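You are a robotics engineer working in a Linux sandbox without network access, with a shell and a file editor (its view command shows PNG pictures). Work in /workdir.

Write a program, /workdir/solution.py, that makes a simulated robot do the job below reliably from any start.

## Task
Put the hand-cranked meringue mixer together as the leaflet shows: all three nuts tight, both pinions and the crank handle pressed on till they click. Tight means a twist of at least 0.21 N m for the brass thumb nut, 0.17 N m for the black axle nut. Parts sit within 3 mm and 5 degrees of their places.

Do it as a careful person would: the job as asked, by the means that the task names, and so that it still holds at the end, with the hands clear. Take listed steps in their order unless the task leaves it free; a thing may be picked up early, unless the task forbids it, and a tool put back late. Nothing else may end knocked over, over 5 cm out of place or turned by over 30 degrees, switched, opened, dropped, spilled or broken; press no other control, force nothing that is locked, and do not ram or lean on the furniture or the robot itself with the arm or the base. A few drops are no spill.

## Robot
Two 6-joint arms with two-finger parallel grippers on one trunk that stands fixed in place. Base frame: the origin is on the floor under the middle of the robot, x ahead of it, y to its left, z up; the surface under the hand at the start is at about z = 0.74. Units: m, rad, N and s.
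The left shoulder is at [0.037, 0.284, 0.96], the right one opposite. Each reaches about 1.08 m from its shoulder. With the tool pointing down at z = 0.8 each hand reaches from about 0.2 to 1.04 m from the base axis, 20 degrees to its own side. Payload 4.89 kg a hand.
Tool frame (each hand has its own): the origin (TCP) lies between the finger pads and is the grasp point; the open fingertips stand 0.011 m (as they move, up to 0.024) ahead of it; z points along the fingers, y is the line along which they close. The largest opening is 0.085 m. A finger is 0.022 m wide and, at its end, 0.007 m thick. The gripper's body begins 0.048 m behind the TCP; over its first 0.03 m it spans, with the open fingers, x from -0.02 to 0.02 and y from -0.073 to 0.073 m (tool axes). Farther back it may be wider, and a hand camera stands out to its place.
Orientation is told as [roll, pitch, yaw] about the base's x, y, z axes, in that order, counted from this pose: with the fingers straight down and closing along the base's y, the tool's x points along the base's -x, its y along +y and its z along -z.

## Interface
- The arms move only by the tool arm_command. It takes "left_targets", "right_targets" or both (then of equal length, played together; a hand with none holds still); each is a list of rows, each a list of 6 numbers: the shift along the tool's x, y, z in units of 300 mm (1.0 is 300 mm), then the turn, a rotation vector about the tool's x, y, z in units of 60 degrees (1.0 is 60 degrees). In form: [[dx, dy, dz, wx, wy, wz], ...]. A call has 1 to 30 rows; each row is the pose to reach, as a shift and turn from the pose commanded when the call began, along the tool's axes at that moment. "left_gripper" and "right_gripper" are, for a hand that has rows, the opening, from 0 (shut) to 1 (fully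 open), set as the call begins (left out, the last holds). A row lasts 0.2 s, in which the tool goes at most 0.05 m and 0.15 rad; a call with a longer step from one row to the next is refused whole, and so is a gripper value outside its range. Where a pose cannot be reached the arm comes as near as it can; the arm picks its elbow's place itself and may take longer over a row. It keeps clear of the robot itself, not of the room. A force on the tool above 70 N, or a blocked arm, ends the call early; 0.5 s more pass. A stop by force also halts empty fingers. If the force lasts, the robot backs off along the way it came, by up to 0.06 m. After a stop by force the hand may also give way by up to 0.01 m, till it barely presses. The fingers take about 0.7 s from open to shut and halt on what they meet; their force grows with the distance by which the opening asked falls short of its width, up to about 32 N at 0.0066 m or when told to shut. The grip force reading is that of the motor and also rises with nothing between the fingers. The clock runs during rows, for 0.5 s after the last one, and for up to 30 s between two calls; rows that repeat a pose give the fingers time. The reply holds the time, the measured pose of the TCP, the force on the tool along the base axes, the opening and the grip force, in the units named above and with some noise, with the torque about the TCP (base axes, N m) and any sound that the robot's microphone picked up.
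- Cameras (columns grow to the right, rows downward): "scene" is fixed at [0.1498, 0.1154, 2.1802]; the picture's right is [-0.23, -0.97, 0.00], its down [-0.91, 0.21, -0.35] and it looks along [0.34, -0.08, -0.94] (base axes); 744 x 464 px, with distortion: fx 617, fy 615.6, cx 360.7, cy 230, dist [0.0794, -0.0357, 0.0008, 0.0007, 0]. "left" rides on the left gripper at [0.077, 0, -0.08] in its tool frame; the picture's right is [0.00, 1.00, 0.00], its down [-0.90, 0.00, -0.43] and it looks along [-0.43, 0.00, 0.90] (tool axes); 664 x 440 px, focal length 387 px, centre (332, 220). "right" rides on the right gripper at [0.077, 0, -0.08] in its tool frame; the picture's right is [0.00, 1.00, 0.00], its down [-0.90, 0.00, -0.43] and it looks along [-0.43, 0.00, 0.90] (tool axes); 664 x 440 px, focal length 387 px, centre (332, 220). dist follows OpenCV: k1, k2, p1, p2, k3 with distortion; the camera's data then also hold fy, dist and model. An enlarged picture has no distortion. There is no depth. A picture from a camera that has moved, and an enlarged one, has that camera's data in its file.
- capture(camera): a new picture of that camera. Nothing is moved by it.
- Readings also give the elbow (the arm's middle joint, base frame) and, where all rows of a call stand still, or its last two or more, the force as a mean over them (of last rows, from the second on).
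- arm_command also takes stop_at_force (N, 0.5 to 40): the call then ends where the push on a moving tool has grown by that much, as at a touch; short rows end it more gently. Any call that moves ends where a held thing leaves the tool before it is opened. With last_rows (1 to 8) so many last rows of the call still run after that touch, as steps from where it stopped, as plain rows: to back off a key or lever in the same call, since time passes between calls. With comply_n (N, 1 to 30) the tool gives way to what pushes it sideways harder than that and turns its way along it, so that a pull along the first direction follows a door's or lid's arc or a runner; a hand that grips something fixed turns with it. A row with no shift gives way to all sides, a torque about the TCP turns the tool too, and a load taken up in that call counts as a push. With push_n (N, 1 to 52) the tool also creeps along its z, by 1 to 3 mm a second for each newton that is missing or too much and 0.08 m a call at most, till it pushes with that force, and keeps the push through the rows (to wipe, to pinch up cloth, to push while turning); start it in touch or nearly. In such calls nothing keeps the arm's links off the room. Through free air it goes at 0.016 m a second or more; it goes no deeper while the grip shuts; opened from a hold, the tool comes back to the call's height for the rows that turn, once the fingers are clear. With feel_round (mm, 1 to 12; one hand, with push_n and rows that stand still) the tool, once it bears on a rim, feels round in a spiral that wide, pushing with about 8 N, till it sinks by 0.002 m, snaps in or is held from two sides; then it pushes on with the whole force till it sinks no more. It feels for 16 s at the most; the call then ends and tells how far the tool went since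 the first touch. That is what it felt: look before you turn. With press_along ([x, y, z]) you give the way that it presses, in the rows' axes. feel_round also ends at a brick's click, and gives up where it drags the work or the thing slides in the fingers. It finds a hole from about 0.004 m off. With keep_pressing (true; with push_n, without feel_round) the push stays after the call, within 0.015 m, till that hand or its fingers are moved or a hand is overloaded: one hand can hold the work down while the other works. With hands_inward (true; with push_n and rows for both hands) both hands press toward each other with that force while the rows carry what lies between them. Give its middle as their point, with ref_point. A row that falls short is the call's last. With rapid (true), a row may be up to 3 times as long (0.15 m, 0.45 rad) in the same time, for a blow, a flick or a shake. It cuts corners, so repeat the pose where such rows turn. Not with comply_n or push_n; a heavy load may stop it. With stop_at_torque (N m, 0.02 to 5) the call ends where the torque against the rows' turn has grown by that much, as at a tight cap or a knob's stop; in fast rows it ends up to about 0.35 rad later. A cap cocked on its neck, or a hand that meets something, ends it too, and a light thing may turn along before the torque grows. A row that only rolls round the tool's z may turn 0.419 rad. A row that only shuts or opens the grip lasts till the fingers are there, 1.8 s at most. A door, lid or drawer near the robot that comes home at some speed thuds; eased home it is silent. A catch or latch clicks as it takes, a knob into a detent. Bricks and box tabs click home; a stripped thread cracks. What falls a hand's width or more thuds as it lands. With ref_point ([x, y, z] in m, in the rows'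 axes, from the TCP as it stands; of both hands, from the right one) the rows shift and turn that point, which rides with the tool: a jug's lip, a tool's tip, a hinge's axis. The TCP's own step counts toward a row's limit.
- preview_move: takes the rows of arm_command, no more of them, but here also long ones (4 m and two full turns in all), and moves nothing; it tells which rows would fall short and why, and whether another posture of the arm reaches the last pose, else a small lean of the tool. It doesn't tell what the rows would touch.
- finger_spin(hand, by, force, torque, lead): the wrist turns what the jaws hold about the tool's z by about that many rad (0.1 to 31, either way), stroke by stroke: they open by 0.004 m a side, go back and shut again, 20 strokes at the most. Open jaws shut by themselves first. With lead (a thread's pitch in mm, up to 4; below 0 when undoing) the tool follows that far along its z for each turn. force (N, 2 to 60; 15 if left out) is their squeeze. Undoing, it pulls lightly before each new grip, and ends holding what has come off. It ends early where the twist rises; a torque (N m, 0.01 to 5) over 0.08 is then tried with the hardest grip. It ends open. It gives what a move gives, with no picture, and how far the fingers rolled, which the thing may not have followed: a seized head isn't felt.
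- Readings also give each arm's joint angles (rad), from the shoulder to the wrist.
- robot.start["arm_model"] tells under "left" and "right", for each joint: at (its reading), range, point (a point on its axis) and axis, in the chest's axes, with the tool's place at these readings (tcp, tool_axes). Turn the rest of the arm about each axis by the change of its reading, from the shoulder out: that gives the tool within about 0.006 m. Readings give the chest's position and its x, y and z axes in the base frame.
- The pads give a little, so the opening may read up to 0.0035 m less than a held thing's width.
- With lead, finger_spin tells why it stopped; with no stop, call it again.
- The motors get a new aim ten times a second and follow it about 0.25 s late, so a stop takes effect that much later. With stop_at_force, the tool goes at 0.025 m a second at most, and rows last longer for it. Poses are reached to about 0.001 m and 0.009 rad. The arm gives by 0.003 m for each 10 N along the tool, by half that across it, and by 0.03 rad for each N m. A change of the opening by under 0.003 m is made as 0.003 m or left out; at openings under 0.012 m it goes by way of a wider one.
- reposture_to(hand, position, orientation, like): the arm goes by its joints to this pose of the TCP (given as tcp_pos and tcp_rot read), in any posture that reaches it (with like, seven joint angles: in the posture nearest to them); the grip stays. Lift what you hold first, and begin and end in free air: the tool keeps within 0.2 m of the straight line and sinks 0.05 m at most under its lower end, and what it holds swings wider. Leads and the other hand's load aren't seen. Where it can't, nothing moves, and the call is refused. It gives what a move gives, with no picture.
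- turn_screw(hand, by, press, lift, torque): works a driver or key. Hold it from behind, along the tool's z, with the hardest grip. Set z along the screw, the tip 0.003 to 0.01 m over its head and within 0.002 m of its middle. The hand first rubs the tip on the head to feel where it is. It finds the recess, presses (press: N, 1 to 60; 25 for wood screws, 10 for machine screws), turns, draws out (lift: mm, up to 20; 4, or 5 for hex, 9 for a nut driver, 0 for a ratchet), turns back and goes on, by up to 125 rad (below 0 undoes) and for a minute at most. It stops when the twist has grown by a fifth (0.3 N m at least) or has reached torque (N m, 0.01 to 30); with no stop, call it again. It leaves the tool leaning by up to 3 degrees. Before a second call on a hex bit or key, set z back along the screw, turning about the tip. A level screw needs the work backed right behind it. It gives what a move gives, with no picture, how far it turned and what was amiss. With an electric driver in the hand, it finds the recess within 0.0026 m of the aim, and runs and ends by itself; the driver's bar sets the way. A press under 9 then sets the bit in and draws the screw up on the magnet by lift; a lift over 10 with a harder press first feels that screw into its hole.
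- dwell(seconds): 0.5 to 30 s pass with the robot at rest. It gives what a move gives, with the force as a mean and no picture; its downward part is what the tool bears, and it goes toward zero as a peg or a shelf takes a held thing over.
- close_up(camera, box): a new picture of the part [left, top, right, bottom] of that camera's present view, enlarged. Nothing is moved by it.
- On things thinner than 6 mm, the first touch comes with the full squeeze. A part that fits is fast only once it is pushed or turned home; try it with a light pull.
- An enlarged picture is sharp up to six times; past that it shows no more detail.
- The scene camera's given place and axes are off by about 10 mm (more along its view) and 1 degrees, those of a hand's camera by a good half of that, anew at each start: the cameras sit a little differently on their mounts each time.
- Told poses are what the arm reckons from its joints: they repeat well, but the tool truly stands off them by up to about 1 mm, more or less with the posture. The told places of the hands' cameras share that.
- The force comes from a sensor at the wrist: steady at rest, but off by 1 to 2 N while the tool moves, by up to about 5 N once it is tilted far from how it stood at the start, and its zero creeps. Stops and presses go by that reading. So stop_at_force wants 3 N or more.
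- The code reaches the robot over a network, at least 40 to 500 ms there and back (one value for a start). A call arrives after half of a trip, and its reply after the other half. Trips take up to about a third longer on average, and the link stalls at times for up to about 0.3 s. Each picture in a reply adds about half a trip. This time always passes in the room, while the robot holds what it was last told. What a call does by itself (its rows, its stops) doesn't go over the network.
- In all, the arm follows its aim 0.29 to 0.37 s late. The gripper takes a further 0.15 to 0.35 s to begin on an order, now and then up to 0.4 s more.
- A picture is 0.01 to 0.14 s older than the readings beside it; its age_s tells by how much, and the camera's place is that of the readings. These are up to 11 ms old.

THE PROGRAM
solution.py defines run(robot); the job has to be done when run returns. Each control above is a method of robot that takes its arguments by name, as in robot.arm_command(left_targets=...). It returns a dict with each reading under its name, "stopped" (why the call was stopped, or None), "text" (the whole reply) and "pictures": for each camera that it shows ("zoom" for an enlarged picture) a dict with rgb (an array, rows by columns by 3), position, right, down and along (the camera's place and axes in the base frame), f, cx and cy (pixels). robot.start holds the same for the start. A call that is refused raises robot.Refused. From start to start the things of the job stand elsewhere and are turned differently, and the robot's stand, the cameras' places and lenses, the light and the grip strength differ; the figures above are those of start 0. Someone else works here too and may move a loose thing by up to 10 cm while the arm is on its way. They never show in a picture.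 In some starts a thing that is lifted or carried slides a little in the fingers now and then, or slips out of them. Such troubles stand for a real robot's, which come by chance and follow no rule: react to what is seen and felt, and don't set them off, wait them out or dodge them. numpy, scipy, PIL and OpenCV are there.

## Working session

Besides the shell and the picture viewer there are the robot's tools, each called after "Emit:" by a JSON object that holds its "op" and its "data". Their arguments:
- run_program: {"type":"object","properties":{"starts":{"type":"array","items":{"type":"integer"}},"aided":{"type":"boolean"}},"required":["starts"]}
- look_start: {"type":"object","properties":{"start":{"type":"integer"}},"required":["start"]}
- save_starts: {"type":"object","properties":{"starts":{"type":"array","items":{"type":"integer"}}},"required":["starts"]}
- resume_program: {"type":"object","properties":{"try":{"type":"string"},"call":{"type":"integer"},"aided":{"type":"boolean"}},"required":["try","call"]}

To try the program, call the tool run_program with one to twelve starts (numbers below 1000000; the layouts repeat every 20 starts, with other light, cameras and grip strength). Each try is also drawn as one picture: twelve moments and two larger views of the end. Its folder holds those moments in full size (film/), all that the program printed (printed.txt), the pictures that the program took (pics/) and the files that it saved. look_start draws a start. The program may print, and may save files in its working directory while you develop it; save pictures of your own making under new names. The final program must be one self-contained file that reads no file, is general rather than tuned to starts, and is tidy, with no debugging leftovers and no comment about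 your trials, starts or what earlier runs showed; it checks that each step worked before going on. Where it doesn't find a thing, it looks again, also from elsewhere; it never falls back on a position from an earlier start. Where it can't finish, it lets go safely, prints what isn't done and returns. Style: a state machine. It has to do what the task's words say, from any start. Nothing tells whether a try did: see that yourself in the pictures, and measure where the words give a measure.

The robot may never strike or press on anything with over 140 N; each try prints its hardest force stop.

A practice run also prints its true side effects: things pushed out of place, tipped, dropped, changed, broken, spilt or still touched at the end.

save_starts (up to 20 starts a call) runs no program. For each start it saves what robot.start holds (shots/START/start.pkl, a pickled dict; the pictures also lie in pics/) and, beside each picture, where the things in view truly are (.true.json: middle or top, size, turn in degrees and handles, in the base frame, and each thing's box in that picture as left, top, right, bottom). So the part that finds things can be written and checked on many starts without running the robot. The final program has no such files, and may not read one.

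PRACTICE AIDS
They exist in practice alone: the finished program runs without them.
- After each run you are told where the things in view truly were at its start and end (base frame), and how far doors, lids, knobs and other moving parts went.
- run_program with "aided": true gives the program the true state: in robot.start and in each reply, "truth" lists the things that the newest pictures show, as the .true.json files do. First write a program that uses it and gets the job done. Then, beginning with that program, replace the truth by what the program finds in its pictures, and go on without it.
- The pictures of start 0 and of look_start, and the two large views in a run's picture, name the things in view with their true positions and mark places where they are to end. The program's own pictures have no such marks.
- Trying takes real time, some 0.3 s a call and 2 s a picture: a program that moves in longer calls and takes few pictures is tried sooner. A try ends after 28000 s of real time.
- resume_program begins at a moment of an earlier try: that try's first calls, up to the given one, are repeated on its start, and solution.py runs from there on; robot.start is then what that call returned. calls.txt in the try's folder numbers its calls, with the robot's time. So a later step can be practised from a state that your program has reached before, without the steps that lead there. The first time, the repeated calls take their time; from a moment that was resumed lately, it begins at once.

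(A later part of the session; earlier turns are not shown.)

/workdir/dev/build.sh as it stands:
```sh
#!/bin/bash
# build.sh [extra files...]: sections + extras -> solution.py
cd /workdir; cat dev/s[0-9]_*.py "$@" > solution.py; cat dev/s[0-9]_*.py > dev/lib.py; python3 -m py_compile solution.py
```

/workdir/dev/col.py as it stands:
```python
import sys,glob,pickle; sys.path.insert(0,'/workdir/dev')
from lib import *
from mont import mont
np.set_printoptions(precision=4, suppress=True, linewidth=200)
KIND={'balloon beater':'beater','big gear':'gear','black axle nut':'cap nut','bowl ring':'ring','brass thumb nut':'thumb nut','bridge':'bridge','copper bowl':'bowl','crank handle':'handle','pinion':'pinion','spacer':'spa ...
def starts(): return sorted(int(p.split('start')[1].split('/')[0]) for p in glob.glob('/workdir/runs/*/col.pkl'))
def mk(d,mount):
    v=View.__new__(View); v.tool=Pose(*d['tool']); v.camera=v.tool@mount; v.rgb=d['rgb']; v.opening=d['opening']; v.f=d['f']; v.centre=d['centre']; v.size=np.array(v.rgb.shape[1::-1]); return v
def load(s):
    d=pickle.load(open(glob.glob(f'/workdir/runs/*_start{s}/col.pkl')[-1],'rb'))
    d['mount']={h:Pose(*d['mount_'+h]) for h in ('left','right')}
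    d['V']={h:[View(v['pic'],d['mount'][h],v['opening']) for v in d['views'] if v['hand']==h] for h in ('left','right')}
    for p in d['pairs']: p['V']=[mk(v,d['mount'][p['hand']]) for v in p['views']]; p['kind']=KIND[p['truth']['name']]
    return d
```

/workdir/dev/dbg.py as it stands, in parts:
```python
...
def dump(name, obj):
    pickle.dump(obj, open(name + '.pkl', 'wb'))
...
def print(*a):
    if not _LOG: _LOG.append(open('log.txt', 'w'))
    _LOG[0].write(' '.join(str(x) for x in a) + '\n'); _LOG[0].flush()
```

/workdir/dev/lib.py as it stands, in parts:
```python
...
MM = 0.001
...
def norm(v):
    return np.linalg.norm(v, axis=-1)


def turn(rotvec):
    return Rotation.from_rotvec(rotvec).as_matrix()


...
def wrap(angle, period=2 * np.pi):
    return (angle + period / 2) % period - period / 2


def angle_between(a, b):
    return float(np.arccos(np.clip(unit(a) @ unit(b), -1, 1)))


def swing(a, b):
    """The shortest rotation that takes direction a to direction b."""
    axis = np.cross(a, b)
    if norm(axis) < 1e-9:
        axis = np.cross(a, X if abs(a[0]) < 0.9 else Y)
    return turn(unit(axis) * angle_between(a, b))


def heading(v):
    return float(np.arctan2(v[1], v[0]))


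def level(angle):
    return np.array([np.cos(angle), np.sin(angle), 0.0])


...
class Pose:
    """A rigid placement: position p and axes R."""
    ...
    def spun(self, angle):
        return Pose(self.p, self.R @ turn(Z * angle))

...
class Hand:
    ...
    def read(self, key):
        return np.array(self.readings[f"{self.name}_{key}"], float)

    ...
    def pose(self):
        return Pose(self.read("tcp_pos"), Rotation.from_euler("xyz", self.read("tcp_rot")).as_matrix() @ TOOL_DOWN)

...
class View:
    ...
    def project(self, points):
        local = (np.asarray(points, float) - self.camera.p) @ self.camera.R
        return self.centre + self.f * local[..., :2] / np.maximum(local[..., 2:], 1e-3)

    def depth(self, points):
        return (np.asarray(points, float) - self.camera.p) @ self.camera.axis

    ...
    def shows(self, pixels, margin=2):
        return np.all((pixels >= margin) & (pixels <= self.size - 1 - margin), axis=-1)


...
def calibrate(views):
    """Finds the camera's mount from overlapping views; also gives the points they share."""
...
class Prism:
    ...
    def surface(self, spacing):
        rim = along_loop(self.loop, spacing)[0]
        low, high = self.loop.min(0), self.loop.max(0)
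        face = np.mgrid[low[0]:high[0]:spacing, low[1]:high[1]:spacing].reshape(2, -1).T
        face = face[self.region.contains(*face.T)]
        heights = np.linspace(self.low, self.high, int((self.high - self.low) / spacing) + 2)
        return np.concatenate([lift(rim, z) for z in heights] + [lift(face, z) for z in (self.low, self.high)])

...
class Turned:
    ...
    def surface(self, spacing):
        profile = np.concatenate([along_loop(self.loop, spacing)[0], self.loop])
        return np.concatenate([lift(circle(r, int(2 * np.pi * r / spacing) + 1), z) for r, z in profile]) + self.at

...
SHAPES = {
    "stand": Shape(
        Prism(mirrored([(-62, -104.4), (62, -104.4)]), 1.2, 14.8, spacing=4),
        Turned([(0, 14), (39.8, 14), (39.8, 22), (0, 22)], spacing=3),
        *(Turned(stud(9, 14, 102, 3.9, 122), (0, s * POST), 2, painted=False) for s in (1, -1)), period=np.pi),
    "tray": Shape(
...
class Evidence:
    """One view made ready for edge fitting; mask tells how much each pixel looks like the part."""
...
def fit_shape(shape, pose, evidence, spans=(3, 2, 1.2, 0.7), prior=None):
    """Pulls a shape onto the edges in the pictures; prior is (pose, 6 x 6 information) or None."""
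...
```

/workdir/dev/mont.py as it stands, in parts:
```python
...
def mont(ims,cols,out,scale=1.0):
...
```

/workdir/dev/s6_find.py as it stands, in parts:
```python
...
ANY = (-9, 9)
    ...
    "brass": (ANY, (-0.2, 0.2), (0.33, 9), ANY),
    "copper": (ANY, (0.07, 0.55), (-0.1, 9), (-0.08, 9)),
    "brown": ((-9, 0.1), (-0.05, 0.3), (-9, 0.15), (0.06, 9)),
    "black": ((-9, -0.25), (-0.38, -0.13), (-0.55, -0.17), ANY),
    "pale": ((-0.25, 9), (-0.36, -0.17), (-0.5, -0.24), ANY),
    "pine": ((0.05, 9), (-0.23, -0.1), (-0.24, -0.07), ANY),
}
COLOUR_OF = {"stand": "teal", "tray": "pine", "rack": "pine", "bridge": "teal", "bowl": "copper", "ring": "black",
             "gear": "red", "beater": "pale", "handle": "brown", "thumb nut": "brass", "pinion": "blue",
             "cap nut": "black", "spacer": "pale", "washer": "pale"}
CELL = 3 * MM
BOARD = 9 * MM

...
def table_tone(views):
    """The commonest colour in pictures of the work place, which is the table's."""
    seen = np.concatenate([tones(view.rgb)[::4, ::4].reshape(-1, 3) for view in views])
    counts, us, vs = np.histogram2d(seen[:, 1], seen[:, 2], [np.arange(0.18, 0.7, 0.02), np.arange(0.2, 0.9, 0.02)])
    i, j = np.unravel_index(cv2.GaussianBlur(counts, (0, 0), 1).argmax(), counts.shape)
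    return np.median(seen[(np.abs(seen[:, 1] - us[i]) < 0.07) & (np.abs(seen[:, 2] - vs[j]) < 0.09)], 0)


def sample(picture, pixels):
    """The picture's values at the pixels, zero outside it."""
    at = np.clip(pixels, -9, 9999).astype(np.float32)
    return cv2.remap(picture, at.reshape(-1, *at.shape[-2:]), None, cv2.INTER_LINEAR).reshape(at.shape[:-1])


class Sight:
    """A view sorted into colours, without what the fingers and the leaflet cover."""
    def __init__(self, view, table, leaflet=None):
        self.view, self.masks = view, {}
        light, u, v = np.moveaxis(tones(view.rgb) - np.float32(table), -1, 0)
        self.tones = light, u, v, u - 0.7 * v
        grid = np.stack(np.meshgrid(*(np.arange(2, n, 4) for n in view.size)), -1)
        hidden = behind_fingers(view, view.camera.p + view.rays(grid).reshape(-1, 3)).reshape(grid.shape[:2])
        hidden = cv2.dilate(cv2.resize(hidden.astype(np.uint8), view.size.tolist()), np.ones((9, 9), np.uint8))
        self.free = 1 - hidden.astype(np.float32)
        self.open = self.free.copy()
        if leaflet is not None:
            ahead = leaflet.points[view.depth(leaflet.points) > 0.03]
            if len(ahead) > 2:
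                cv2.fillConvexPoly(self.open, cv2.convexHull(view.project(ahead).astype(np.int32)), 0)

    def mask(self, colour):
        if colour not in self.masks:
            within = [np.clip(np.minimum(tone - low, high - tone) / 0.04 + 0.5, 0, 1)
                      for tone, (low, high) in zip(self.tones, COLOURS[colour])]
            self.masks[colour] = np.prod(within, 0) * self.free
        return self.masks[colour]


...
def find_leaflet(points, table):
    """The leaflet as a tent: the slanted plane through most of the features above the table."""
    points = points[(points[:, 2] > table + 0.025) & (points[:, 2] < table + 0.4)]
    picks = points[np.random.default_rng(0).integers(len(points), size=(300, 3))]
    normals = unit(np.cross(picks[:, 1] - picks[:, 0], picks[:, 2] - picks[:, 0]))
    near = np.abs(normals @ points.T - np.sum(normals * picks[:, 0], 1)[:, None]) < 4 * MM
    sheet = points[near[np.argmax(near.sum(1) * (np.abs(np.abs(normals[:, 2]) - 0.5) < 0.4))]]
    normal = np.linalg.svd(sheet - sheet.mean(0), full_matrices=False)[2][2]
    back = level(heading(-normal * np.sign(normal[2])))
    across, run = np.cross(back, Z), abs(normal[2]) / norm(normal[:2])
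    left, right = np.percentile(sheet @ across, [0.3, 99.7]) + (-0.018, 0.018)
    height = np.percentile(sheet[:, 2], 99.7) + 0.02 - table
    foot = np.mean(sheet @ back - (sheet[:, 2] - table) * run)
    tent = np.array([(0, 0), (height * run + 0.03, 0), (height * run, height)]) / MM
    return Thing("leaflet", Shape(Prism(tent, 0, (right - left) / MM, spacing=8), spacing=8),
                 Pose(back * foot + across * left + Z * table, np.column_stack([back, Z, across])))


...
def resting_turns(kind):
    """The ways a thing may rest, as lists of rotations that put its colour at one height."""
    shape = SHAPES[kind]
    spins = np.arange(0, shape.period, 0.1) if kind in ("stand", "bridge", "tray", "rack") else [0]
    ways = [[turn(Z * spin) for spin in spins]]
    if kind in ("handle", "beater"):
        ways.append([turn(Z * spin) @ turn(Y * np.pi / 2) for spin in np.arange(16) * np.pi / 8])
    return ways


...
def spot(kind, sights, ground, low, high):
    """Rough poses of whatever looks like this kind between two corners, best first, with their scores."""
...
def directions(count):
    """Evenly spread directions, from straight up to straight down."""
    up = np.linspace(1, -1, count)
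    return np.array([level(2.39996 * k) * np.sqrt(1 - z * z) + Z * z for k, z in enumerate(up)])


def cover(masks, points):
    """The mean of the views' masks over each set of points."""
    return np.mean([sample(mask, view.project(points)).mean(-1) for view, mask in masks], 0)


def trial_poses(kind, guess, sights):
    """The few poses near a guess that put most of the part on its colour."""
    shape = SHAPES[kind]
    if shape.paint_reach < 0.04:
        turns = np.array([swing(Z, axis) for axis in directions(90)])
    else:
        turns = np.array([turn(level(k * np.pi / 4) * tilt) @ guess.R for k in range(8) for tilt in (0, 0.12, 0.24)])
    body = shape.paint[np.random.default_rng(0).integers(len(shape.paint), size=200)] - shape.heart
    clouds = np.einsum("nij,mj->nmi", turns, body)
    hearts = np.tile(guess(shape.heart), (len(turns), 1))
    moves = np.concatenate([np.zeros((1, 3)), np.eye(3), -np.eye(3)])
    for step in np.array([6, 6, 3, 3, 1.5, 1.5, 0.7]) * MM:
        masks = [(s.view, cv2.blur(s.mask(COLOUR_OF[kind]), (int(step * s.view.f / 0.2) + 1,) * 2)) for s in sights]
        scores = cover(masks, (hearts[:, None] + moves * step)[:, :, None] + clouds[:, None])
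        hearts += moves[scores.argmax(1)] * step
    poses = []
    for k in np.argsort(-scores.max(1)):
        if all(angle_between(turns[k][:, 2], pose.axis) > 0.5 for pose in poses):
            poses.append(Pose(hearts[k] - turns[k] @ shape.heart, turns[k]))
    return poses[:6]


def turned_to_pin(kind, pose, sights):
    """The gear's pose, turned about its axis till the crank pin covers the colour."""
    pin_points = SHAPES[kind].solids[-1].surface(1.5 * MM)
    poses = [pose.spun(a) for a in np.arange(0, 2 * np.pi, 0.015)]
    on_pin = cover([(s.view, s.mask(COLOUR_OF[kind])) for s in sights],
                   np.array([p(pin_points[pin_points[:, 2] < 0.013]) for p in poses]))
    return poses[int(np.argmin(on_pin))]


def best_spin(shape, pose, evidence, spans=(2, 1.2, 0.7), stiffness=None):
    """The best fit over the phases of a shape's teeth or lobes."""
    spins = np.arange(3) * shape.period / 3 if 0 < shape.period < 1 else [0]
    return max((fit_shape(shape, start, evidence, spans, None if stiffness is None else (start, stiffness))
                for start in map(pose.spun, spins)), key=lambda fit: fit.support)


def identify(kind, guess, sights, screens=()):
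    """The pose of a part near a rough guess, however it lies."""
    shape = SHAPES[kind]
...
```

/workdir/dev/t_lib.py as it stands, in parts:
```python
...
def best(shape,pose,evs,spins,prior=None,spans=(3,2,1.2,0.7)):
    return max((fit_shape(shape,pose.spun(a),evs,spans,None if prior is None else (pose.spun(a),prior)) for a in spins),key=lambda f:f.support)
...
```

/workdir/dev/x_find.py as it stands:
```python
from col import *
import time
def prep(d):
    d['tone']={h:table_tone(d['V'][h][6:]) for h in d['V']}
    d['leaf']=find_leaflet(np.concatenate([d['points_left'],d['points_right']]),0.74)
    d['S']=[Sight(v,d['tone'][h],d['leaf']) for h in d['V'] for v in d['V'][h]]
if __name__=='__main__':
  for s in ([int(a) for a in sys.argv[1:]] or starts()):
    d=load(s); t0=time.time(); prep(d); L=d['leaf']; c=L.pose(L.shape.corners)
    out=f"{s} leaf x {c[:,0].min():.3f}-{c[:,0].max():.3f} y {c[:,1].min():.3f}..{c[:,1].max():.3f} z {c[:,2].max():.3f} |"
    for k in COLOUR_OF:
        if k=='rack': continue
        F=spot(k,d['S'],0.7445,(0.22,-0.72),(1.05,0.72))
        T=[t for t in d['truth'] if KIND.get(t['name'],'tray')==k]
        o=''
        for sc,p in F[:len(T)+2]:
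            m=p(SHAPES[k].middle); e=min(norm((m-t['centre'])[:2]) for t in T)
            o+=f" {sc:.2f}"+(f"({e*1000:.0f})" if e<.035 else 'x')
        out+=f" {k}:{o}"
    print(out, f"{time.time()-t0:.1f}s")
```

View /workdir/v/a.png

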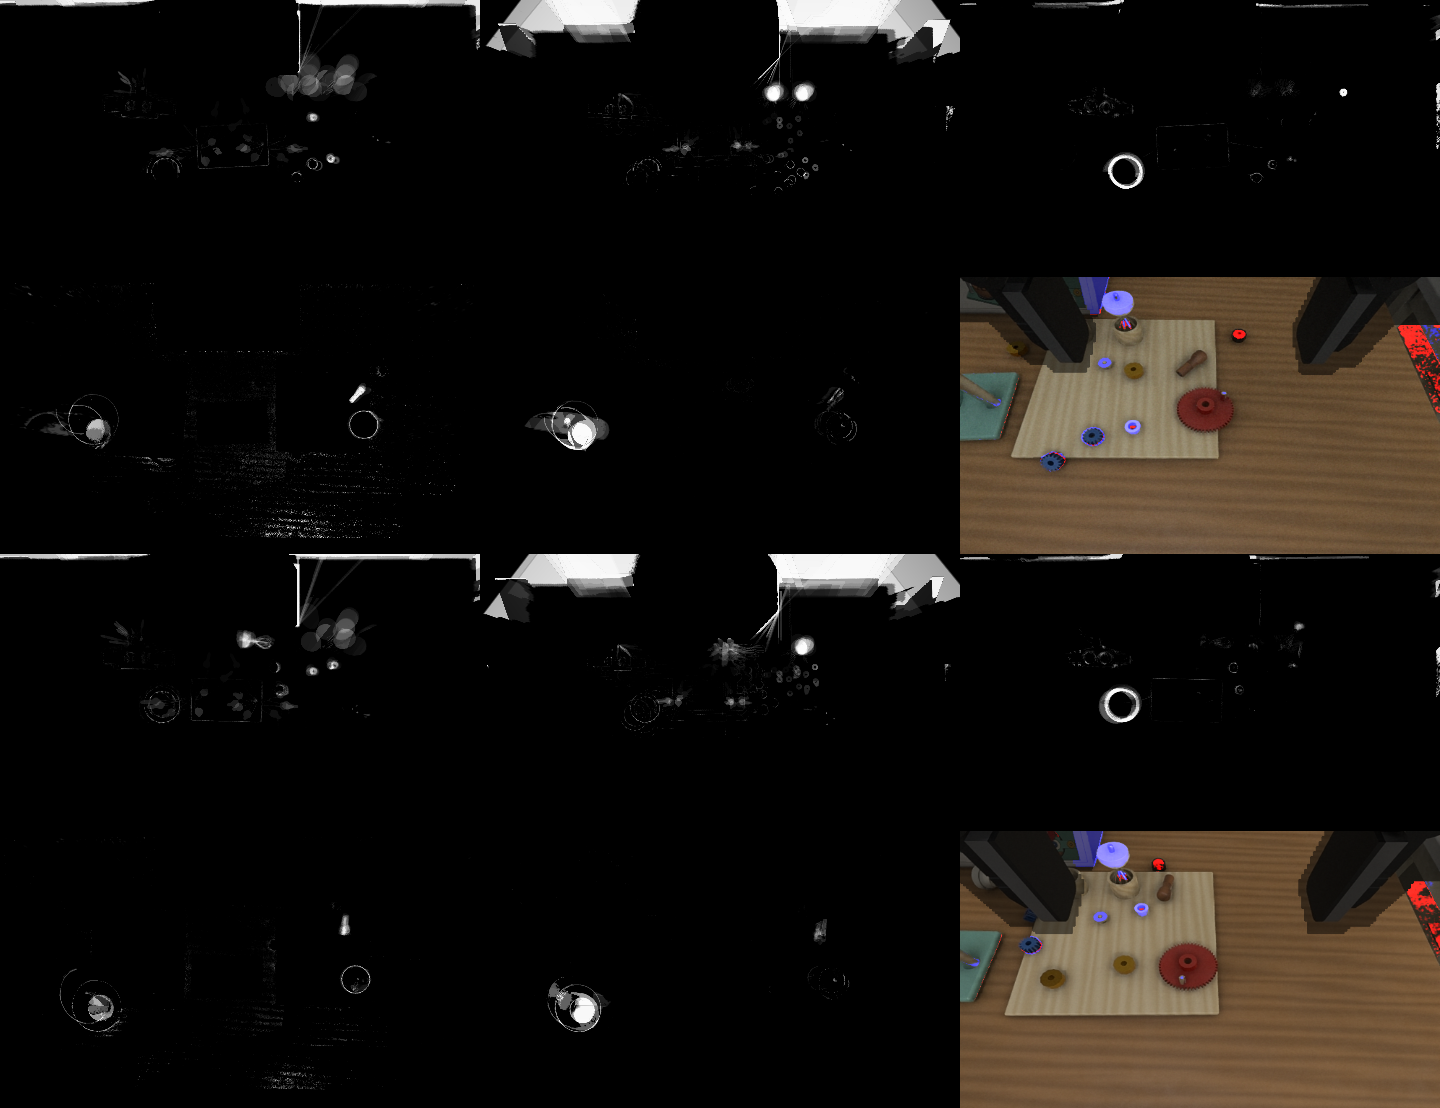

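```bash
cd /workdir/dev; python3 - <<'E'
s=open('s6_find.py').read()
s=s.replace('''        self.open = self.free.copy()
''','''        self.open = np.zeros_like(self.free)
        top = cv2.erode(np.uint8(self.mask("wood") + self.mask("pine") > 0.5), np.ones((9, 9), np.uint8))
        if top.any():
            cv2.fillConvexPoly(self.open, cv2.convexHull(cv2.findNonZero(top)), 1)
        self.open *= self.free
''')
s=s.replace('''    "pine": (''','''    "wood": ((-0.6, 0.4), (-0.06, 0.06), (-0.1, 0.1), ANY),
    "pine": (''')
s=s.replace('(-0.018, 0.018)','(-0.025, 0.025)').replace("99.7) + 0.02 - table","99.9) + 0.03 - table")
s=s.replace('"copper": (ANY, (0.07, 0.55), (-0.1, 9), (-0.08, 9))','"copper": (ANY, (0.07, 9), (-0.06, 9), ANY)')
s=s.replace('"black": ((-9, -0.25), (-0.38, -0.13), (-0.55, -0.17), ANY)','"black": ((-9, -0.3), (-0.38, -0.09), (-0.55, -0.12), ANY)')
open('s6_find.py','w').write(s)
E
./build.sh; cat > x_id.py <<'E'
from x_find import *
from multiprocessing import Pool
def one(s):
    d=load(s); tone={h:table_tone(d['V'][h][6:]) for h in d['V']}; out=[]; rng=np.random.default_rng(s)
    for p in d['pairs']:
        k=p['kind']; t=p['truth']; sh=SHAPES[k]; c=np.array(t['centre']); t0=time.time()
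        if len(sys.argv)>1 and k not in sys.argv[1:]: continue
        S=[Sight(v,tone[p['hand']]) for v in p['V']]
        F=spot(k,S,0.7445,c-sh.reach-.03,c+sh.reach+.03)
        if not F: out.append((k,s,0,None,None,None,0,t['tilt'],None)); continue
        f=identify(k,F[0][1],S)
        m=f.pose((sh.low+sh.high)/2); tilt=np.degrees(angle_between(f.pose.axis,Z))
        out.append((k,s,F[0][0],f.support,(m-c)*1000,tilt,time.time()-t0,t['tilt'],(f.pose.p,f.pose.R),wrap(np.degrees(heading(f.pose.R[:,0]))-t['yaw'],360)))
    return out
if __name__=='__main__':
    cv2.setNumThreads(1)
    R=sum(Pool(2).map(one,starts()),[]); pickle.dump(R,open('/tmp/id.pkl','wb'))
    for k in COLOUR_OF:
        r=[x for x in R if x[0]==k and x[3] is not None]
        if not r: continue
        sym=k in('pinion','spacer','washer')
        te=lambda x: abs(min(x[5],180-x[5])-min(x[7],180-x[7])) if sym else abs(x[5]-x[7])
        print(k,len(r),'spot min %.2f sup min %.2f med %.2f'%(min(x[2] for x in r),min(x[3] for x in r),np.median([x[3] for x in r])),'err med',np.median([x[4] for x in r],0).round(1),'t %.1f'%np.mean([x[6] for x in r]), [round(x[9]) for x in r] if k in('gear','bridge') else '')
        for x in R:
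            if x[0]==k and (x[3] is None or norm(x[4])>2.2 or te(x)>4): print('    BAD',x[1],x[3] and (round(x[3],2),x[4].round(1),round(x[5])),x[7])
E
OMP_NUM_THREADS=1 python3 x_id.py
```

```text
stand 16 spot min 0.91 sup min 0.46 med 0.49 err med [ 9.2 -0.1 -2.4] t 0.4 
    BAD 20 (0.5, array([14.8, -2. , -4.9]), 12) 0
    BAD 21 (0.55, array([5.6, 0.1, 0.7]), 4) 0
    BAD 22 (0.47, array([16.4,  0.1, -5.2]), 14) 0
    BAD 23 (0.55, array([ 7.7, -2.1, -0.2]), 6) 0
    BAD 24 (0.51, array([ 8.8, -3.3, -1.6]), 8) 0
    BAD 25 (0.48, array([ 7.3,  2. , -2.5]), 7) 0
    BAD 26 (0.49, array([16.6,  1.2, -5.9]), 14) 0
    BAD 27 (0.5, array([10.3, -0.1, -4.9]), 8) 0
    BAD 29 (0.49, array([ 9.5, -0.1,  0.6]), 8) 0
    BAD 30 (0.5, array([ 8. ,  0.7, -0.7]), 7) 0
    BAD 32 (0.46, array([16.8, -0.7, -7.7]), 13) 0
    BAD 33 (0.46, array([ 14.8,  -1.2, -10.1]), 15) 0
    BAD 34 (0.58, array([ 4.2, -2.6, -0.3]), 4) 0
    BAD 35 (0.6, array([ 3.4, -0.5, -0.2]), 4) 0
    BAD 36 (0.47, array([17.8,  3.7, -6.4]), 14) 0
    BAD 37 (0.48, array([ 7.2,  0.2, -2.3]), 7) 0
bridge 15 spot min 0.74 sup min 0.88 med 0.92 err med [ 0.1 -0.4  0.6] t 0.4 [89, 90, 90, 90, 90, 90, 90, 90, 90, 90, 90, 91, 90, 90, 90]
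    BAD 34 (0.92, array([ 0. , -1.3,  2.6]), 9) 9
bowl 16 spot min 0.44 sup min 0.51 med 0.79 err med [-0.1 -0.5 -0.3] t 0.2 
    BAD 21 (0.79, array([-1.2, -2.2, -2. ]), 2) 0
    BAD 24 (0.67, array([  0.3,   1.9, -11.9]), 19) 0
    BAD 25 (0.64, array([-2.5,  1. , -0.5]), 9) 0
    BAD 30 (0.72, array([-1.6, -1.2,  0.9]), 5) 0
    BAD 33 (0.54, array([  9.8,  -3.7, -15.7]), 11) 0
    BAD 37 (0.51, array([ 10. ,   1.3, -10.2]), 11) 0
ring 16 spot min 0.62 sup min 0.78 med 0.87 err med [ 0.1 -0.2  0.3] t 0.2 
gear 16 spot min 0.60 sup min 0.41 med 0.65 err med [ 0.8  0.5 -1. ] t 0.3 [87, 87, 92, 90, 92, 88, -96, 76, 90, 82, 91, 93, 89, 85, 89, 91]
    BAD 20 (0.6, array([ 3.5,  0.5, -7.3]), 4) 0
    BAD 23 (0.62, array([ 1.3, -0.8, -0.3]), 4) 0
    BAD 25 (0.45, array([ 4.1,  0.6, -7.6]), 15) 13
    BAD 26 (0.47, array([  8.4,   2.1, -19. ]), 5) 13
    BAD 29 (0.49, array([  6.7,   1.9, -10.5]), 4) 0
    BAD 32 (0.67, array([-0.1,  0.8, -3. ]), 0) 0
    BAD 37 (0.41, array([  5. ,  -1.1, -12.8]), 10) 13
beater 32 spot min 0.79 sup min 0.30 med 0.40 err med [13.8  1.9 34.5] t 0.6 
    BAD 20 (0.39, array([-20.5,   3.7,  13. ]), 42) 0
    BAD 20 (0.5, array([-26.5, -10.9,  46.4]), 116) 0
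    BAD 21 (0.37, array([-24.9,  12.2,  19.2]), 64) 0
    BAD 21 (0.4, array([16.1,  7.3, 59.1]), 148) 0
    BAD 22 (0.45, array([13.2, -3.3, 58.4]), 152) 0
    BAD 22 (0.54, array([-11.7,   0.7,  26. ]), 136) 84
    BAD 23 (0.41, array([24. , -1. , 54.5]), 132) 0
    BAD 23 (0.35, array([ 24.1, -20.4,  41. ]), 106) 0
    BAD 24 (0.44, array([15.7,  5.7, 57.1]), 147) 0
    BAD 24 (0.42, array([24. , -1.3, 52.6]), 131) 0
    BAD 25 (0.36, array([-31.6,   7.4,  37.4]), 96) 0
    BAD 25 (0.31, array([30.2,  1.2, 21.9]), 74) 0
    BAD 26 (0.48, array([-26.1, -10.3,  45.7]), 118) 0
    BAD 26 (0.44, array([24.6,  1.1, 51.6]), 129) 0
    BAD 27 (0.32, array([33.2, -3.5, 30.9]), 97) 0
    BAD 27 (0.31, array([33.4, -3.7, 31.5]), 98) 0
    BAD 29 (0.3, array([-27.9,  -8.4,  31. ]), 90) 0
    BAD 29 (0.71, array([0.6, 2.9, 2.1]), 84) 84
    BAD 30 (0.32, array([31.2,  2.6, 23.1]), 74) 0
    BAD 30 (0.37, array([-18.2,   5. ,   8.4]), 36) 0
    BAD 32 (0.35, array([-26.6,  11.5,  16.8]), 64) 0
    BAD 32 (0.42, array([-19.4,   3.9,   5.3]), 37) 0
    BAD 33 (0.46, array([16.9,  6.6, 57.7]), 146) 0
    BAD 33 (0.45, array([17. ,  5.9, 60.3]), 146) 0
    BAD 34 (0.44, array([14.3, -2.8, 58.4]), 153) 0
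    BAD 34 (0.44, array([17. ,  8.3, 57.2]), 145) 0
    BAD 35 (0.53, array([12. , -2.9, 61.6]), 157) 0
    BAD 35 (0.39, array([-26.3,  12.2,  19.5]), 65) 0
    BAD 36 (0.39, array([-17.8,   4.1,   7.8]), 35) 0
    BAD 36 (0.7, array([0.1, 2.2, 1.7]), 84) 84
    BAD 37 (0.32, array([29.9,  1.5, 21.2]), 73) 0
    BAD 37 (0.37, array([23.1, -0.9, 55.3]), 131) 0
handle 15 spot min 0.66 sup min 0.60 med 0.88 err med [ 0.4  0.2 -0.7] t 0.5 
    BAD 22 (0.68, array([ 1.5,  0. , -6.5]), 61) 82
    BAD 24 (0.76, array([ 0.5, -1.3, -2. ]), 75) 85
    BAD 32 (0.82, array([ 2.8,  0.7, -8.2]), 88) 85
    BAD 33 (0.66, array([-9.3, -6.4, -9.5]), 9) 84
    BAD 34 (0.6, array([ 2.2,  3.8, -5.8]), 53) 74
    BAD 35 (0.82, array([-0.4,  0.2,  0.1]), 79) 85
    BAD 36 (0.69, array([ 6.9,  4.5, -1.7]), 22) 84
thumb nut 32 spot min 0.57 sup min 0.31 med 0.48 err med [0.4 0.2 1.9] t 1.2 
    BAD 20 (0.58, array([-0.5, -3. ,  1. ]), 97) 0
    BAD 20 (0.6, array([-1.9, -0.5,  2.3]), 77) 0
    BAD 21 (0.33, array([ 2.8, -0.4,  3.8]), 101) 0
    BAD 21 (0.42, array([-2.2, -0.5, -2.4]), 46) 47
    BAD 22 (0.49, array([-1.3,  0.4, -0.5]), 79) 0
    BAD 22 (0.53, array([-3.2, -0.2,  1. ]), 80) 0
    BAD 23 (0.47, array([ 3.4, -0.5,  1.4]), 98) 0
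    BAD 23 (0.48, array([ 3.6, -0.5,  2. ]), 103) 0
    BAD 24 (0.48, array([ 3.5, -1.1,  3.8]), 107) 0
    BAD 24 (0.48, array([-1.1, -0.9,  3.3]), 99) 0
    BAD 25 (0.35, array([3.4, 0.5, 4.3]), 107) 0
    BAD 26 (0.54, array([-3. ,  3.5, -0.9]), 88) 0
    BAD 26 (0.53, array([0.1, 0.9, 1.6]), 96) 0
    BAD 27 (0.5, array([ 1.9, -1.7,  1.9]), 94) 0
    BAD 29 (0.39, array([-2.9,  2. ,  2.6]), 106) 0
    BAD 29 (0.42, array([1.1, 2.7, 4.2]), 99) 0
    BAD 30 (0.35, array([-1.7,  1.3,  4.8]), 103) 0
    BAD 30 (0.36, array([-4.6,  1.4,  3.6]), 102) 0
    BAD 32 (0.44, array([ 1.5, -0.9, -1.9]), 94) 0
    BAD 32 (0.44, array([ 1.6,  0.4, -6.9]), 79) 0
    BAD 33 (0.53, array([-2.2,  2.1,  0.4]), 89) 0
    BAD 33 (0.55, array([0.6, 1.7, 1.3]), 99) 0
    BAD 34 (0.36, array([5.1, 0.5, 1.9]), 106) 0
    BAD 34 (0.39, array([-0.7,  0.9,  4.2]), 97) 0
    BAD 35 (0.55, array([ 0.9, -1.1,  1.5]), 93) 0
    BAD 35 (0.58, array([ 0.8, -1.1,  1.9]), 94) 0
    BAD 36 (0.47, array([-1.5,  3. ,  1.9]), 85) 0
    BAD 36 (0.46, array([-2.8,  2.3,  1.7]), 104) 0
    BAD 37 (0.34, array([ 3.3, -1.6,  4.8]), 108) 0
    BAD 37 (0.31, array([ 2.6, -3. ,  3.1]), 80) 0
pinion 32 spot min 0.56 sup min 0.35 med 0.46 err med [ 1.6  0.2 -1.4] t 1.2 
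    BAD 20 (0.49, array([ 0.3, -0.2,  2. ]), 74) 0
    BAD 20 (0.53, array([-0.4, -0.1, -5.6]), 79) 40
    BAD 21 (0.4, array([ 2.1, -0.3, -0.5]), 63) 0
    BAD 21 (0.39, array([ 3. ,  0.3, -4.7]), 109) 0
    BAD 22 (0.44, array([ 2.3,  0.4, -5.7]), 87) 0
    BAD 22 (0.48, array([-1.6, -0.3,  4.3]), 88) 0
    BAD 23 (0.46, array([ 1.2, -0.5,  6.6]), 64) 0
    BAD 23 (0.45, array([ 2.3, -0.8, -5.9]), 67) 36
    BAD 24 (0.49, array([ 2.1, -1.8, -3.7]), 66) 0
    BAD 24 (0.47, array([ 1.3,  0.2, -0.3]), 71) 0
    BAD 25 (0.38, array([ 2.5,  0.4, -3.3]), 96) 0
    BAD 25 (0.39, array([ 2. ,  0.7, -0.8]), 93) 0
    BAD 26 (0.49, array([ 1. , -0.1, -2.7]), 65) 0
    BAD 26 (0.49, array([ 1.1, -0.9,  1.2]), 74) 0
    BAD 27 (0.48, array([ 3.6, -0.7, -3.8]), 118) 0
    BAD 27 (0.45, array([ 1.7,  0.2, -1.3]), 107) 0
    BAD 29 (0.41, array([-0.2,  2.3,  2.1]), 75) 0
    BAD 29 (0.5, array([0.4, 2.2, 0.2]), 93) 42
    BAD 30 (0.35, array([-0.2, -0.6, -0.9]), 95) 0
    BAD 30 (0.39, array([ 2.1,  0.7, -1.1]), 90) 0
    BAD 32 (0.44, array([ 2.4,  0.8, -6.2]), 117) 0
    BAD 32 (0.44, array([ 1.1,  1.4, -6.2]), 74) 0
    BAD 33 (0.51, array([ 2.5, -0.2, -2.9]), 88) 0
    BAD 33 (0.49, array([ 1.8,  2. , -7.5]), 94) 0
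    BAD 34 (0.4, array([0.3, 0.7, 2.6]), 92) 0
    BAD 34 (0.39, array([ 4.2,  0.8, -4.3]), 96) 0
    BAD 35 (0.52, array([ 1.6,  0.3, -1.6]), 105) 0
    BAD 36 (0.46, array([ 1.6,  1.3, -4.3]), 111) 0
    BAD 36 (0.45, array([1.7, 0.9, 3. ]), 104) 0
    BAD 37 (0.36, array([ 0.9, -1.1, -5.1]), 96) 0
cap nut 16 spot min 0.66 sup min 0.44 med 0.54 err med [ 0.1 -0.1 -2.3] t 1.0 
    BAD 20 (0.9, array([-0.7, -0.8,  4.8]), 0) 180
    BAD 21 (0.46, array([  4.3,  -0.4, -10.6]), 66) 0
    BAD 22 (0.61, array([-0.3, -0. , -5.2]), 47) 30
    BAD 23 (0.54, array([-0.6, -0.9, -1. ]), 60) 33
    BAD 24 (0.53, array([ 1.5, -1.1, -2.8]), 67) 0
    BAD 25 (0.44, array([-0.5,  2.7,  2.9]), 39) 31
    BAD 27 (0.53, array([ 3. , -1.3, -1.4]), 86) 32
    BAD 30 (0.44, array([ 4.7,  0.9, -7. ]), 94) 0
    BAD 32 (0.49, array([-1.4, -0.4, -5.4]), 79) 28
    BAD 33 (0.55, array([ 2.9, -0.3, -6.9]), 95) 0
    BAD 34 (0.47, array([ 1.4,  1.1, -4.7]), 81) 0
    BAD 35 (0.59, array([-0.3,  1.8,  1.2]), 113) 30
    BAD 36 (0.54, array([ 0.9,  1.2, -0.7]), 68) 32
    BAD 37 (0.49, array([-0.5, -0.6, -3.1]), 72) 0
spacer 16 spot min 0.56 sup min 0.73 med 0.88 err med [-0.   0.3  0.1] t 0.5 
    BAD 29 (0.9, array([0.4, 0.9, 2.4]), 1) 0
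    BAD 32 (0.73, array([-0.2,  0.1, -2.9]), 89) 90
washer 16 spot min 0.67 sup min 0.77 med 0.91 err med [-0.   0.5  0.1] t 0.5 
    BAD 29 (0.9, array([0.3, 0.9, 2.3]), 1) 0
    BAD 32 (0.77, array([-0.3,  0.8, -2.1]), 4) 0
```

```bash
cd /workdir/dev; python3 - <<'E'
s=open('s6_find.py').read()
a=s.index('def cover('); b=s.index('def best_spin')
s=s[:a]+'''def trial_poses(kind, guess, sights):
    """The few poses near a guess whose silhouettes match the part's colour best."""
    shape, heart = SHAPES[kind], guess(SHAPES[kind].heart)
    if kind in FIXTURES:
        return [guess]
    if shape.paint_reach < 0.04:
        turns = [swing(Z, axis) for axis in directions(120)]
    else:
        turns = [guess.R] + [turn(level(k * np.pi / 4) * tilt) @ guess.R for k in range(8) for tilt in (0.12, 0.24)]
    cell, half, slack = max(1.2 * MM, shape.paint_reach / 24), 30, 9
    shifts = np.mgrid[-6:7, -6:7, -6:7].reshape(3, -1).T * cell
    scores = np.zeros((len(turns), len(shifts)))
    for sight in sights:
        view = sight.view
        centre, zoom = view.project(heart), cell * view.f / view.depth(heart)
        grid = np.moveaxis(np.mgrid[-half - slack:half + slack + 1, -half - slack:half + slack + 1], 0, -1)[..., ::-1]
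        gain = cv2.blur(sight.mask(COLOUR_OF[kind]) - 0.4 * sight.free, (int(zoom) | 1,) * 2)
        patch = sample(gain, centre + grid * zoom)
        lookup = (view.project(heart + shifts)[None] - centre) / zoom + slack
        for k, R in enumerate(turns):
            cells = np.round((view.project(heart + (shape.paint - shape.heart) @ R.T) - centre) / zoom).astype(int)
            figure = np.zeros((2 * half + 1,) * 2, np.float32)
            figure[tuple(np.clip(cells + half, 0, 2 * half).T[::-1])] = 1
            figure = cv2.blur(cv2.morphologyEx(figure, cv2.MORPH_CLOSE, np.ones((3, 3))), (3, 3)) ** 2
            scores[k] += sample(cv2.matchTemplate(patch, figure, cv2.TM_CCORR), lookup)[0]
    poses = []
    for k in np.argsort(-scores.max(1)):
        if all(angle_between(turns[k][:, 2], pose.axis) > (0.5 if len(turns) > 20 else 0.1) for pose in poses):
            poses.append(Pose(heart + shifts[scores[k].argmax()] - turns[k] @ shape.heart, turns[k]))
    return poses[:5]


def turned_to_pin(pose, sights):
    """The gear's pose, turned about its axis till the crank pin's foot is least red."""
    foot = SHAPES["gear"].solids[-1].surface(1.5 * MM)
    poses = [pose.spun(a) for a in np.arange(0, 2 * np.pi, 0.015)]
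    points = np.array([p(foot[foot[:, 2] < 0.013]) for p in poses])
    redness = sum(sample(s.mask("red") + 1 - s.free, s.view.project(points)) + ~s.view.shows(s.view.project(points))
                  for s in sights)
    return poses[int(np.argmin(redness.mean(1)))]


'''+s[b:]
s=s.replace("turned_to_pin(kind, pose, sights)","turned_to_pin(pose, sights)")
s=s.replace('CELL = 3 * MM\n','FIXTURES = ("stand", "tray", "rack")\nCELL = 3 * MM\n')
s=s.replace('if kind in ("stand", "bridge", "tray", "rack")','if kind in (*FIXTURES, "bridge")')
open('s6_find.py','w').write(s)
s=open('x_id.py').read()
s=s.replace("""        for x in R:
            if x[0]==k and (x[3] is None or norm(x[4])>2.2 or te(x)>4): print('    BAD',x[1],x[3] and (round(x[3],2),x[4].round(1),round(x[5])),x[7])""",
"""        B=[x for x in R if x[0]==k and (x[3] is None or norm(x[4])>3.3 or te(x)>4.5)]
        if B: print('    BAD',len(B),[(x[1],x[3] and (round(x[3],2),round(norm(x[4])),round(x[5])),x[7]) for x in B[:7]])""")
open('x_id.py','w').write(s)
E
./build.sh; OMP_NUM_THREADS=1 python3 x_id.py
cat > a.py <<'E'
from x_find import *
ims=[]
for s in (20,21,24,33,37):
    d=load(s); tone={h:table_tone(d['V'][h][6:]) for h in d['V']}
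    for k in ('bowl','gear','handle','thumb nut','pinion','cap nut','beater'):
        p=[p for p in d['pairs'] if p['kind']==k][0]; S=Sight(p['V'][1],tone[p['hand']]); m=S.mask(COLOUR_OF[k])
        im=np.clip(S.view.rgb*1.4,0,255); im[...,1]=im[...,1]*(1-m*.6)+m*150; ims.append(im.astype(np.uint8)[::-1,::-1][:,90:574])
mont(ims,7,'../v/a.png',0.42)
E
python3 a.py
```

```text
stand 16 spot min 0.91 sup min 0.84 med 0.86 err med [ 0.2  0.2 -0.3] t 0.3 
bridge 15 spot min 0.74 sup min 0.88 med 0.92 err med [ 0.1 -0.4  0.6] t 1.1 [89, 90, 90, 90, 90, 90, 90, 90, 90, 90, 90, 91, 90, 90, 90]
bowl 16 spot min 0.44 sup min 0.79 med 0.91 err med [ 0.  -0.3  0.1] t 0.5 
ring 16 spot min 0.62 sup min 0.78 med 0.87 err med [ 0.1 -0.2  0.3] t 0.5 
gear 16 spot min 0.60 sup min 0.64 med 0.70 err med [-0.   0.4 -0.2] t 1.0 [92, 87, 92, 88, 92, 84, -101, 82, 88, 82, 91, 93, 89, 85, 95, 92]
beater 32 spot min 0.79 sup min 0.52 med 0.57 err med [11.6  0.4  2.4] t 0.6 
    BAD 24 [(20, (0.6, 13, 24), 0), (20, (0.57, 12, 23), 0), (21, (0.59, 12, 20), 0), (21, (0.54, 13, 21), 0), (22, (0.55, 12, 23), 0), (23, (0.56, 13, 22), 0), (23, (0.57, 13, 23), 0)]
handle 15 spot min 0.66 sup min 0.76 med 0.92 err med [0.  0.2 0.1] t 0.5 
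    BAD 3 [(24, (0.76, 2, 75), 85), (32, (0.83, 3, 86), 85), (35, (0.81, 0, 79), 85)]
thumb nut 32 spot min 0.57 sup min 0.56 med 0.87 err med [-0.1  0.2 -0.1] t 1.0 
    BAD 2 [(21, (0.56, 3, 26), 47), (22, (0.74, 3, 179), 0)]
pinion 32 spot min 0.56 sup min 0.68 med 0.88 err med [0.3 0.4 0. ] t 1.0 
    BAD 3 [(23, (0.72, 2, 153), 36), (32, (0.77, 3, 5), 0), (32, (0.77, 3, 0), 0)]
cap nut 16 spot min 0.66 sup min 0.61 med 0.82 err med [-0.1  0.1 -0.1] t 0.9 
    BAD 3 [(20, (0.91, 5, 0), 180), (24, (0.76, 6, 180), 0), (32, (0.76, 4, 28), 28)]
spacer 16 spot min 0.56 sup min 0.73 med 0.88 err med [-0.   0.3  0.1] t 0.5 
washer 16 spot min 0.67 sup min 0.77 med 0.91 err med [-0.   0.5  0.1] t 0.5 
```

View /workdir/v/a.png

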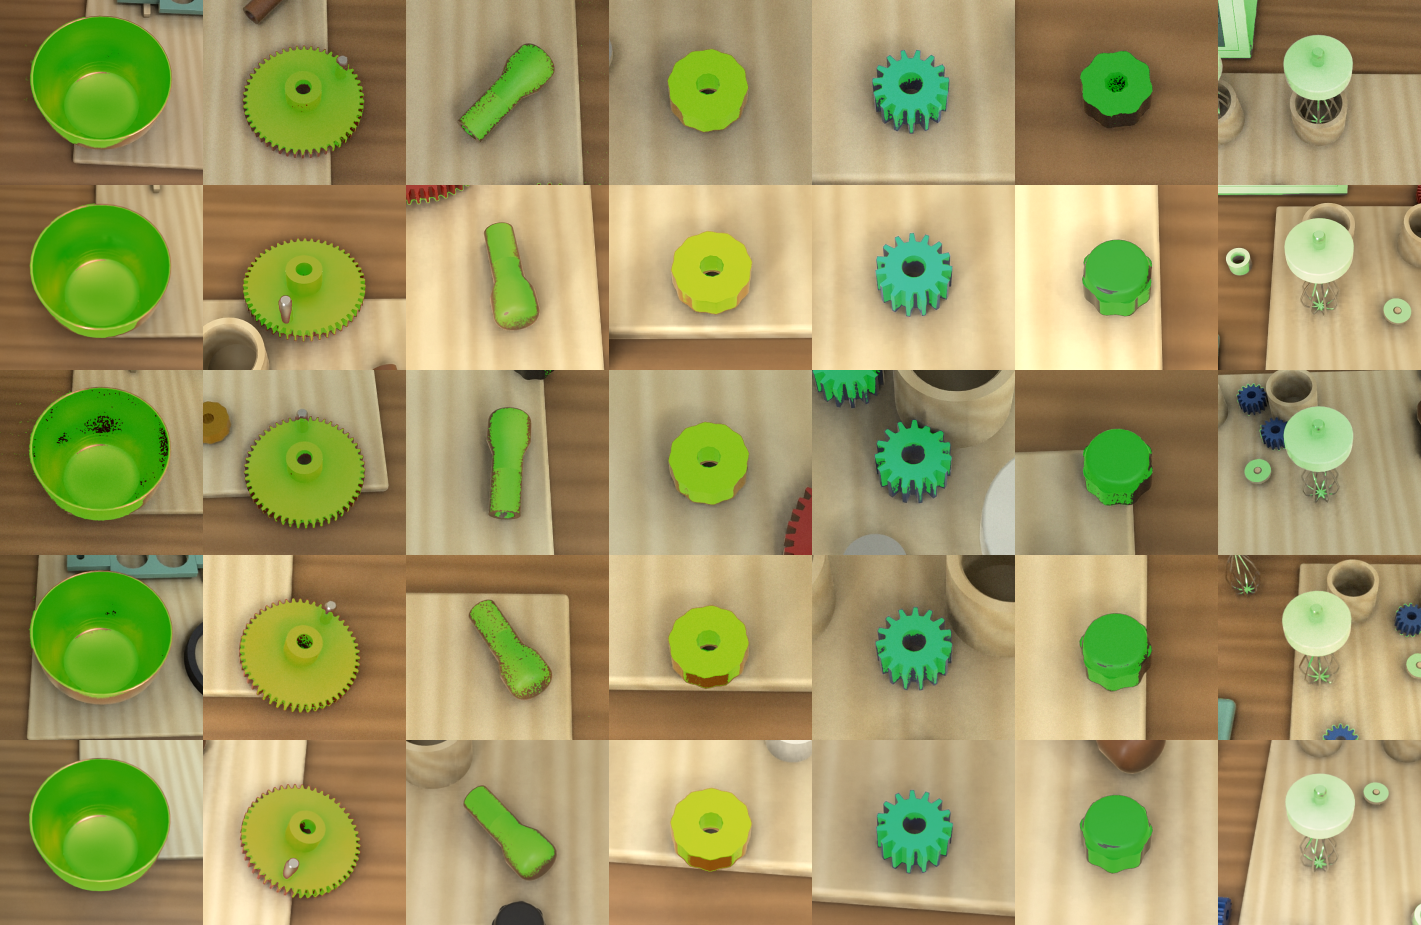

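```bash
cd /workdir/dev; cat > x_cal3.py <<'E'
from x_find import *
from multiprocessing import Pool
R=pickle.load(open('/tmp/id.pkl','rb'))
def one(s):
    d=load(s); out=f'{s}'
    rr=[x for x in R if x[1]==s]
    for h in ('left','right'):
        for name,V in (('6',None),('10',d['V'][h])):
            t0=time.time()
            m=d['mount'][h] if V is None else calibrate(V)[0]
            E=[]
            for x,p in zip(rr,d['pairs']):
                if p['hand']!=h or x[3]<0.72 or p['truth']['tilt']>2 or norm(x[4])>4.5 or x[5]>5: continue
                sh=SHAPES[x[0]]; f=fit_shape(sh,Pose(*x[8]),[Evidence(mk(v,m)) for v in p['views']],(2,1.2,.7))
                E.append(f.pose((sh.low+sh.high)/2)-p['truth']['centre'])
            out+=f' | {h[0]}{name} {(np.mean(E,0)*1000).round(1)}'
    return out
if __name__=='__main__':
    cv2.setNumThreads(1)
    print('\n'.join(Pool(2).map(one,starts())))
E
OMP_NUM_THREADS=1 python3 x_cal3.py
```

```text
20 | l6 [ 0.9 -0.2  0.9] | l10 [ 1.  -0.3  0.4] | r6 [-0.1 -0.6 -0.4] | r10 [-0.1 -0.7 -0.4]
21 | l6 [-1.1 -1.4 -1.5] | l10 [-1.1 -1.1 -1.6] | r6 [ 1.1 -0.3  0.7] | r10 [ 1.2 -0.3  0.3]
22 | l6 [ 0.5 -0.3 -0. ] | l10 [ 0.5 -0.3 -0.2] | r6 [-0.8  0.2 -1. ] | r10 [-0.8  0.4 -0.1]
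23 | l6 nan | l10 nan | r6 [ 0.9 -0.5 -0. ] | r10 [ 0.9 -0.5  0.1]
24 | l6 [-0.8 -0.3  0.5] | l10 [-0.5 -0.3 -0.1] | r6 [ 0.2 -1.2 -0.7] | r10 [-0.2 -1.2  0.4]
25 | l6 [0.4 0.2 0.1] | l10 [0.3 0.1 0.9] | r6 [-0.7  0.6  0.6] | r10 [-0.3  0.7  0.2]
26 | l6 [ 0.1 -1.1 -0.8] | l10 [-0.  -1.  -0.7] | r6 [-0.5  0.3 -1.2] | r10 [-0.7  0.4 -0.6]
27 | l6 [-0.2 -1.1  0.2] | l10 [-0.  -1.2 -0.1] | r6 [ 0.7 -0.4 -0.2] | r10 [ 0.8 -0.4 -0.4]
29 | l6 [ 0.1 -1.   1.2] | l10 [ 0.3 -1.1  0.7] | r6 [0.4 0.9 2.1] | r10 [0.7 1.  1.3]
30 | l6 [-0.1 -0.2  0.8] | l10 [-0.  -0.3 -0.1] | r6 [0.  1.  1.2] | r10 [ 0.5  1.1 -0.1]
32 | l6 [ 0.4 -0.4 -0.4] | l10 [ 0.2 -0.4 -0.1] | r6 [-0.   0.6 -2.5] | r10 [-0.4  0.5 -1.9]
33 | l6 [0.2 0.1 1.3] | l10 [0.6 0.1 0.5] | r6 [-0.1 -0.2 -0.4] | r10 [-0.1 -0.2 -0.6]
34 | l6 [-0.1 -0.5  1.9] | l10 [ 0.4 -0.5  0.7] | r6 [ 0.7  0.8 -0.9] | r10 [ 0.5  0.8 -0.3]
35 | l6 [1.3 1.4 0.6] | l10 [1.2 1.4 1. ] | r6 [-0.3  0.5 -0.4] | r10 [-0.3  0.5 -0.5]
36 | l6 [ 0.3 -0.5 -0.7] | l10 [ 0.  -0.5 -0. ] | r6 [0.4 1.1 0.7] | r10 [0.3 1.1 0.5]
37 | l6 [0.1 0.8 0. ] | l10 [ 0.6  0.8 -1. ] | r6 [-0.7 -0.9  1. ] | r10 [-0.7 -0.9  1.1]
numpy/_core/fromnumeric.py:3860: RuntimeWarning: Mean of empty slice.
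  return _methods._mean(a, axis=axis, dtype=dtype,
numpy/_core/_methods.py:144: RuntimeWarning: invalid value encountered in scalar divide
  ret = ret.dtype.type(ret / rcount)
```

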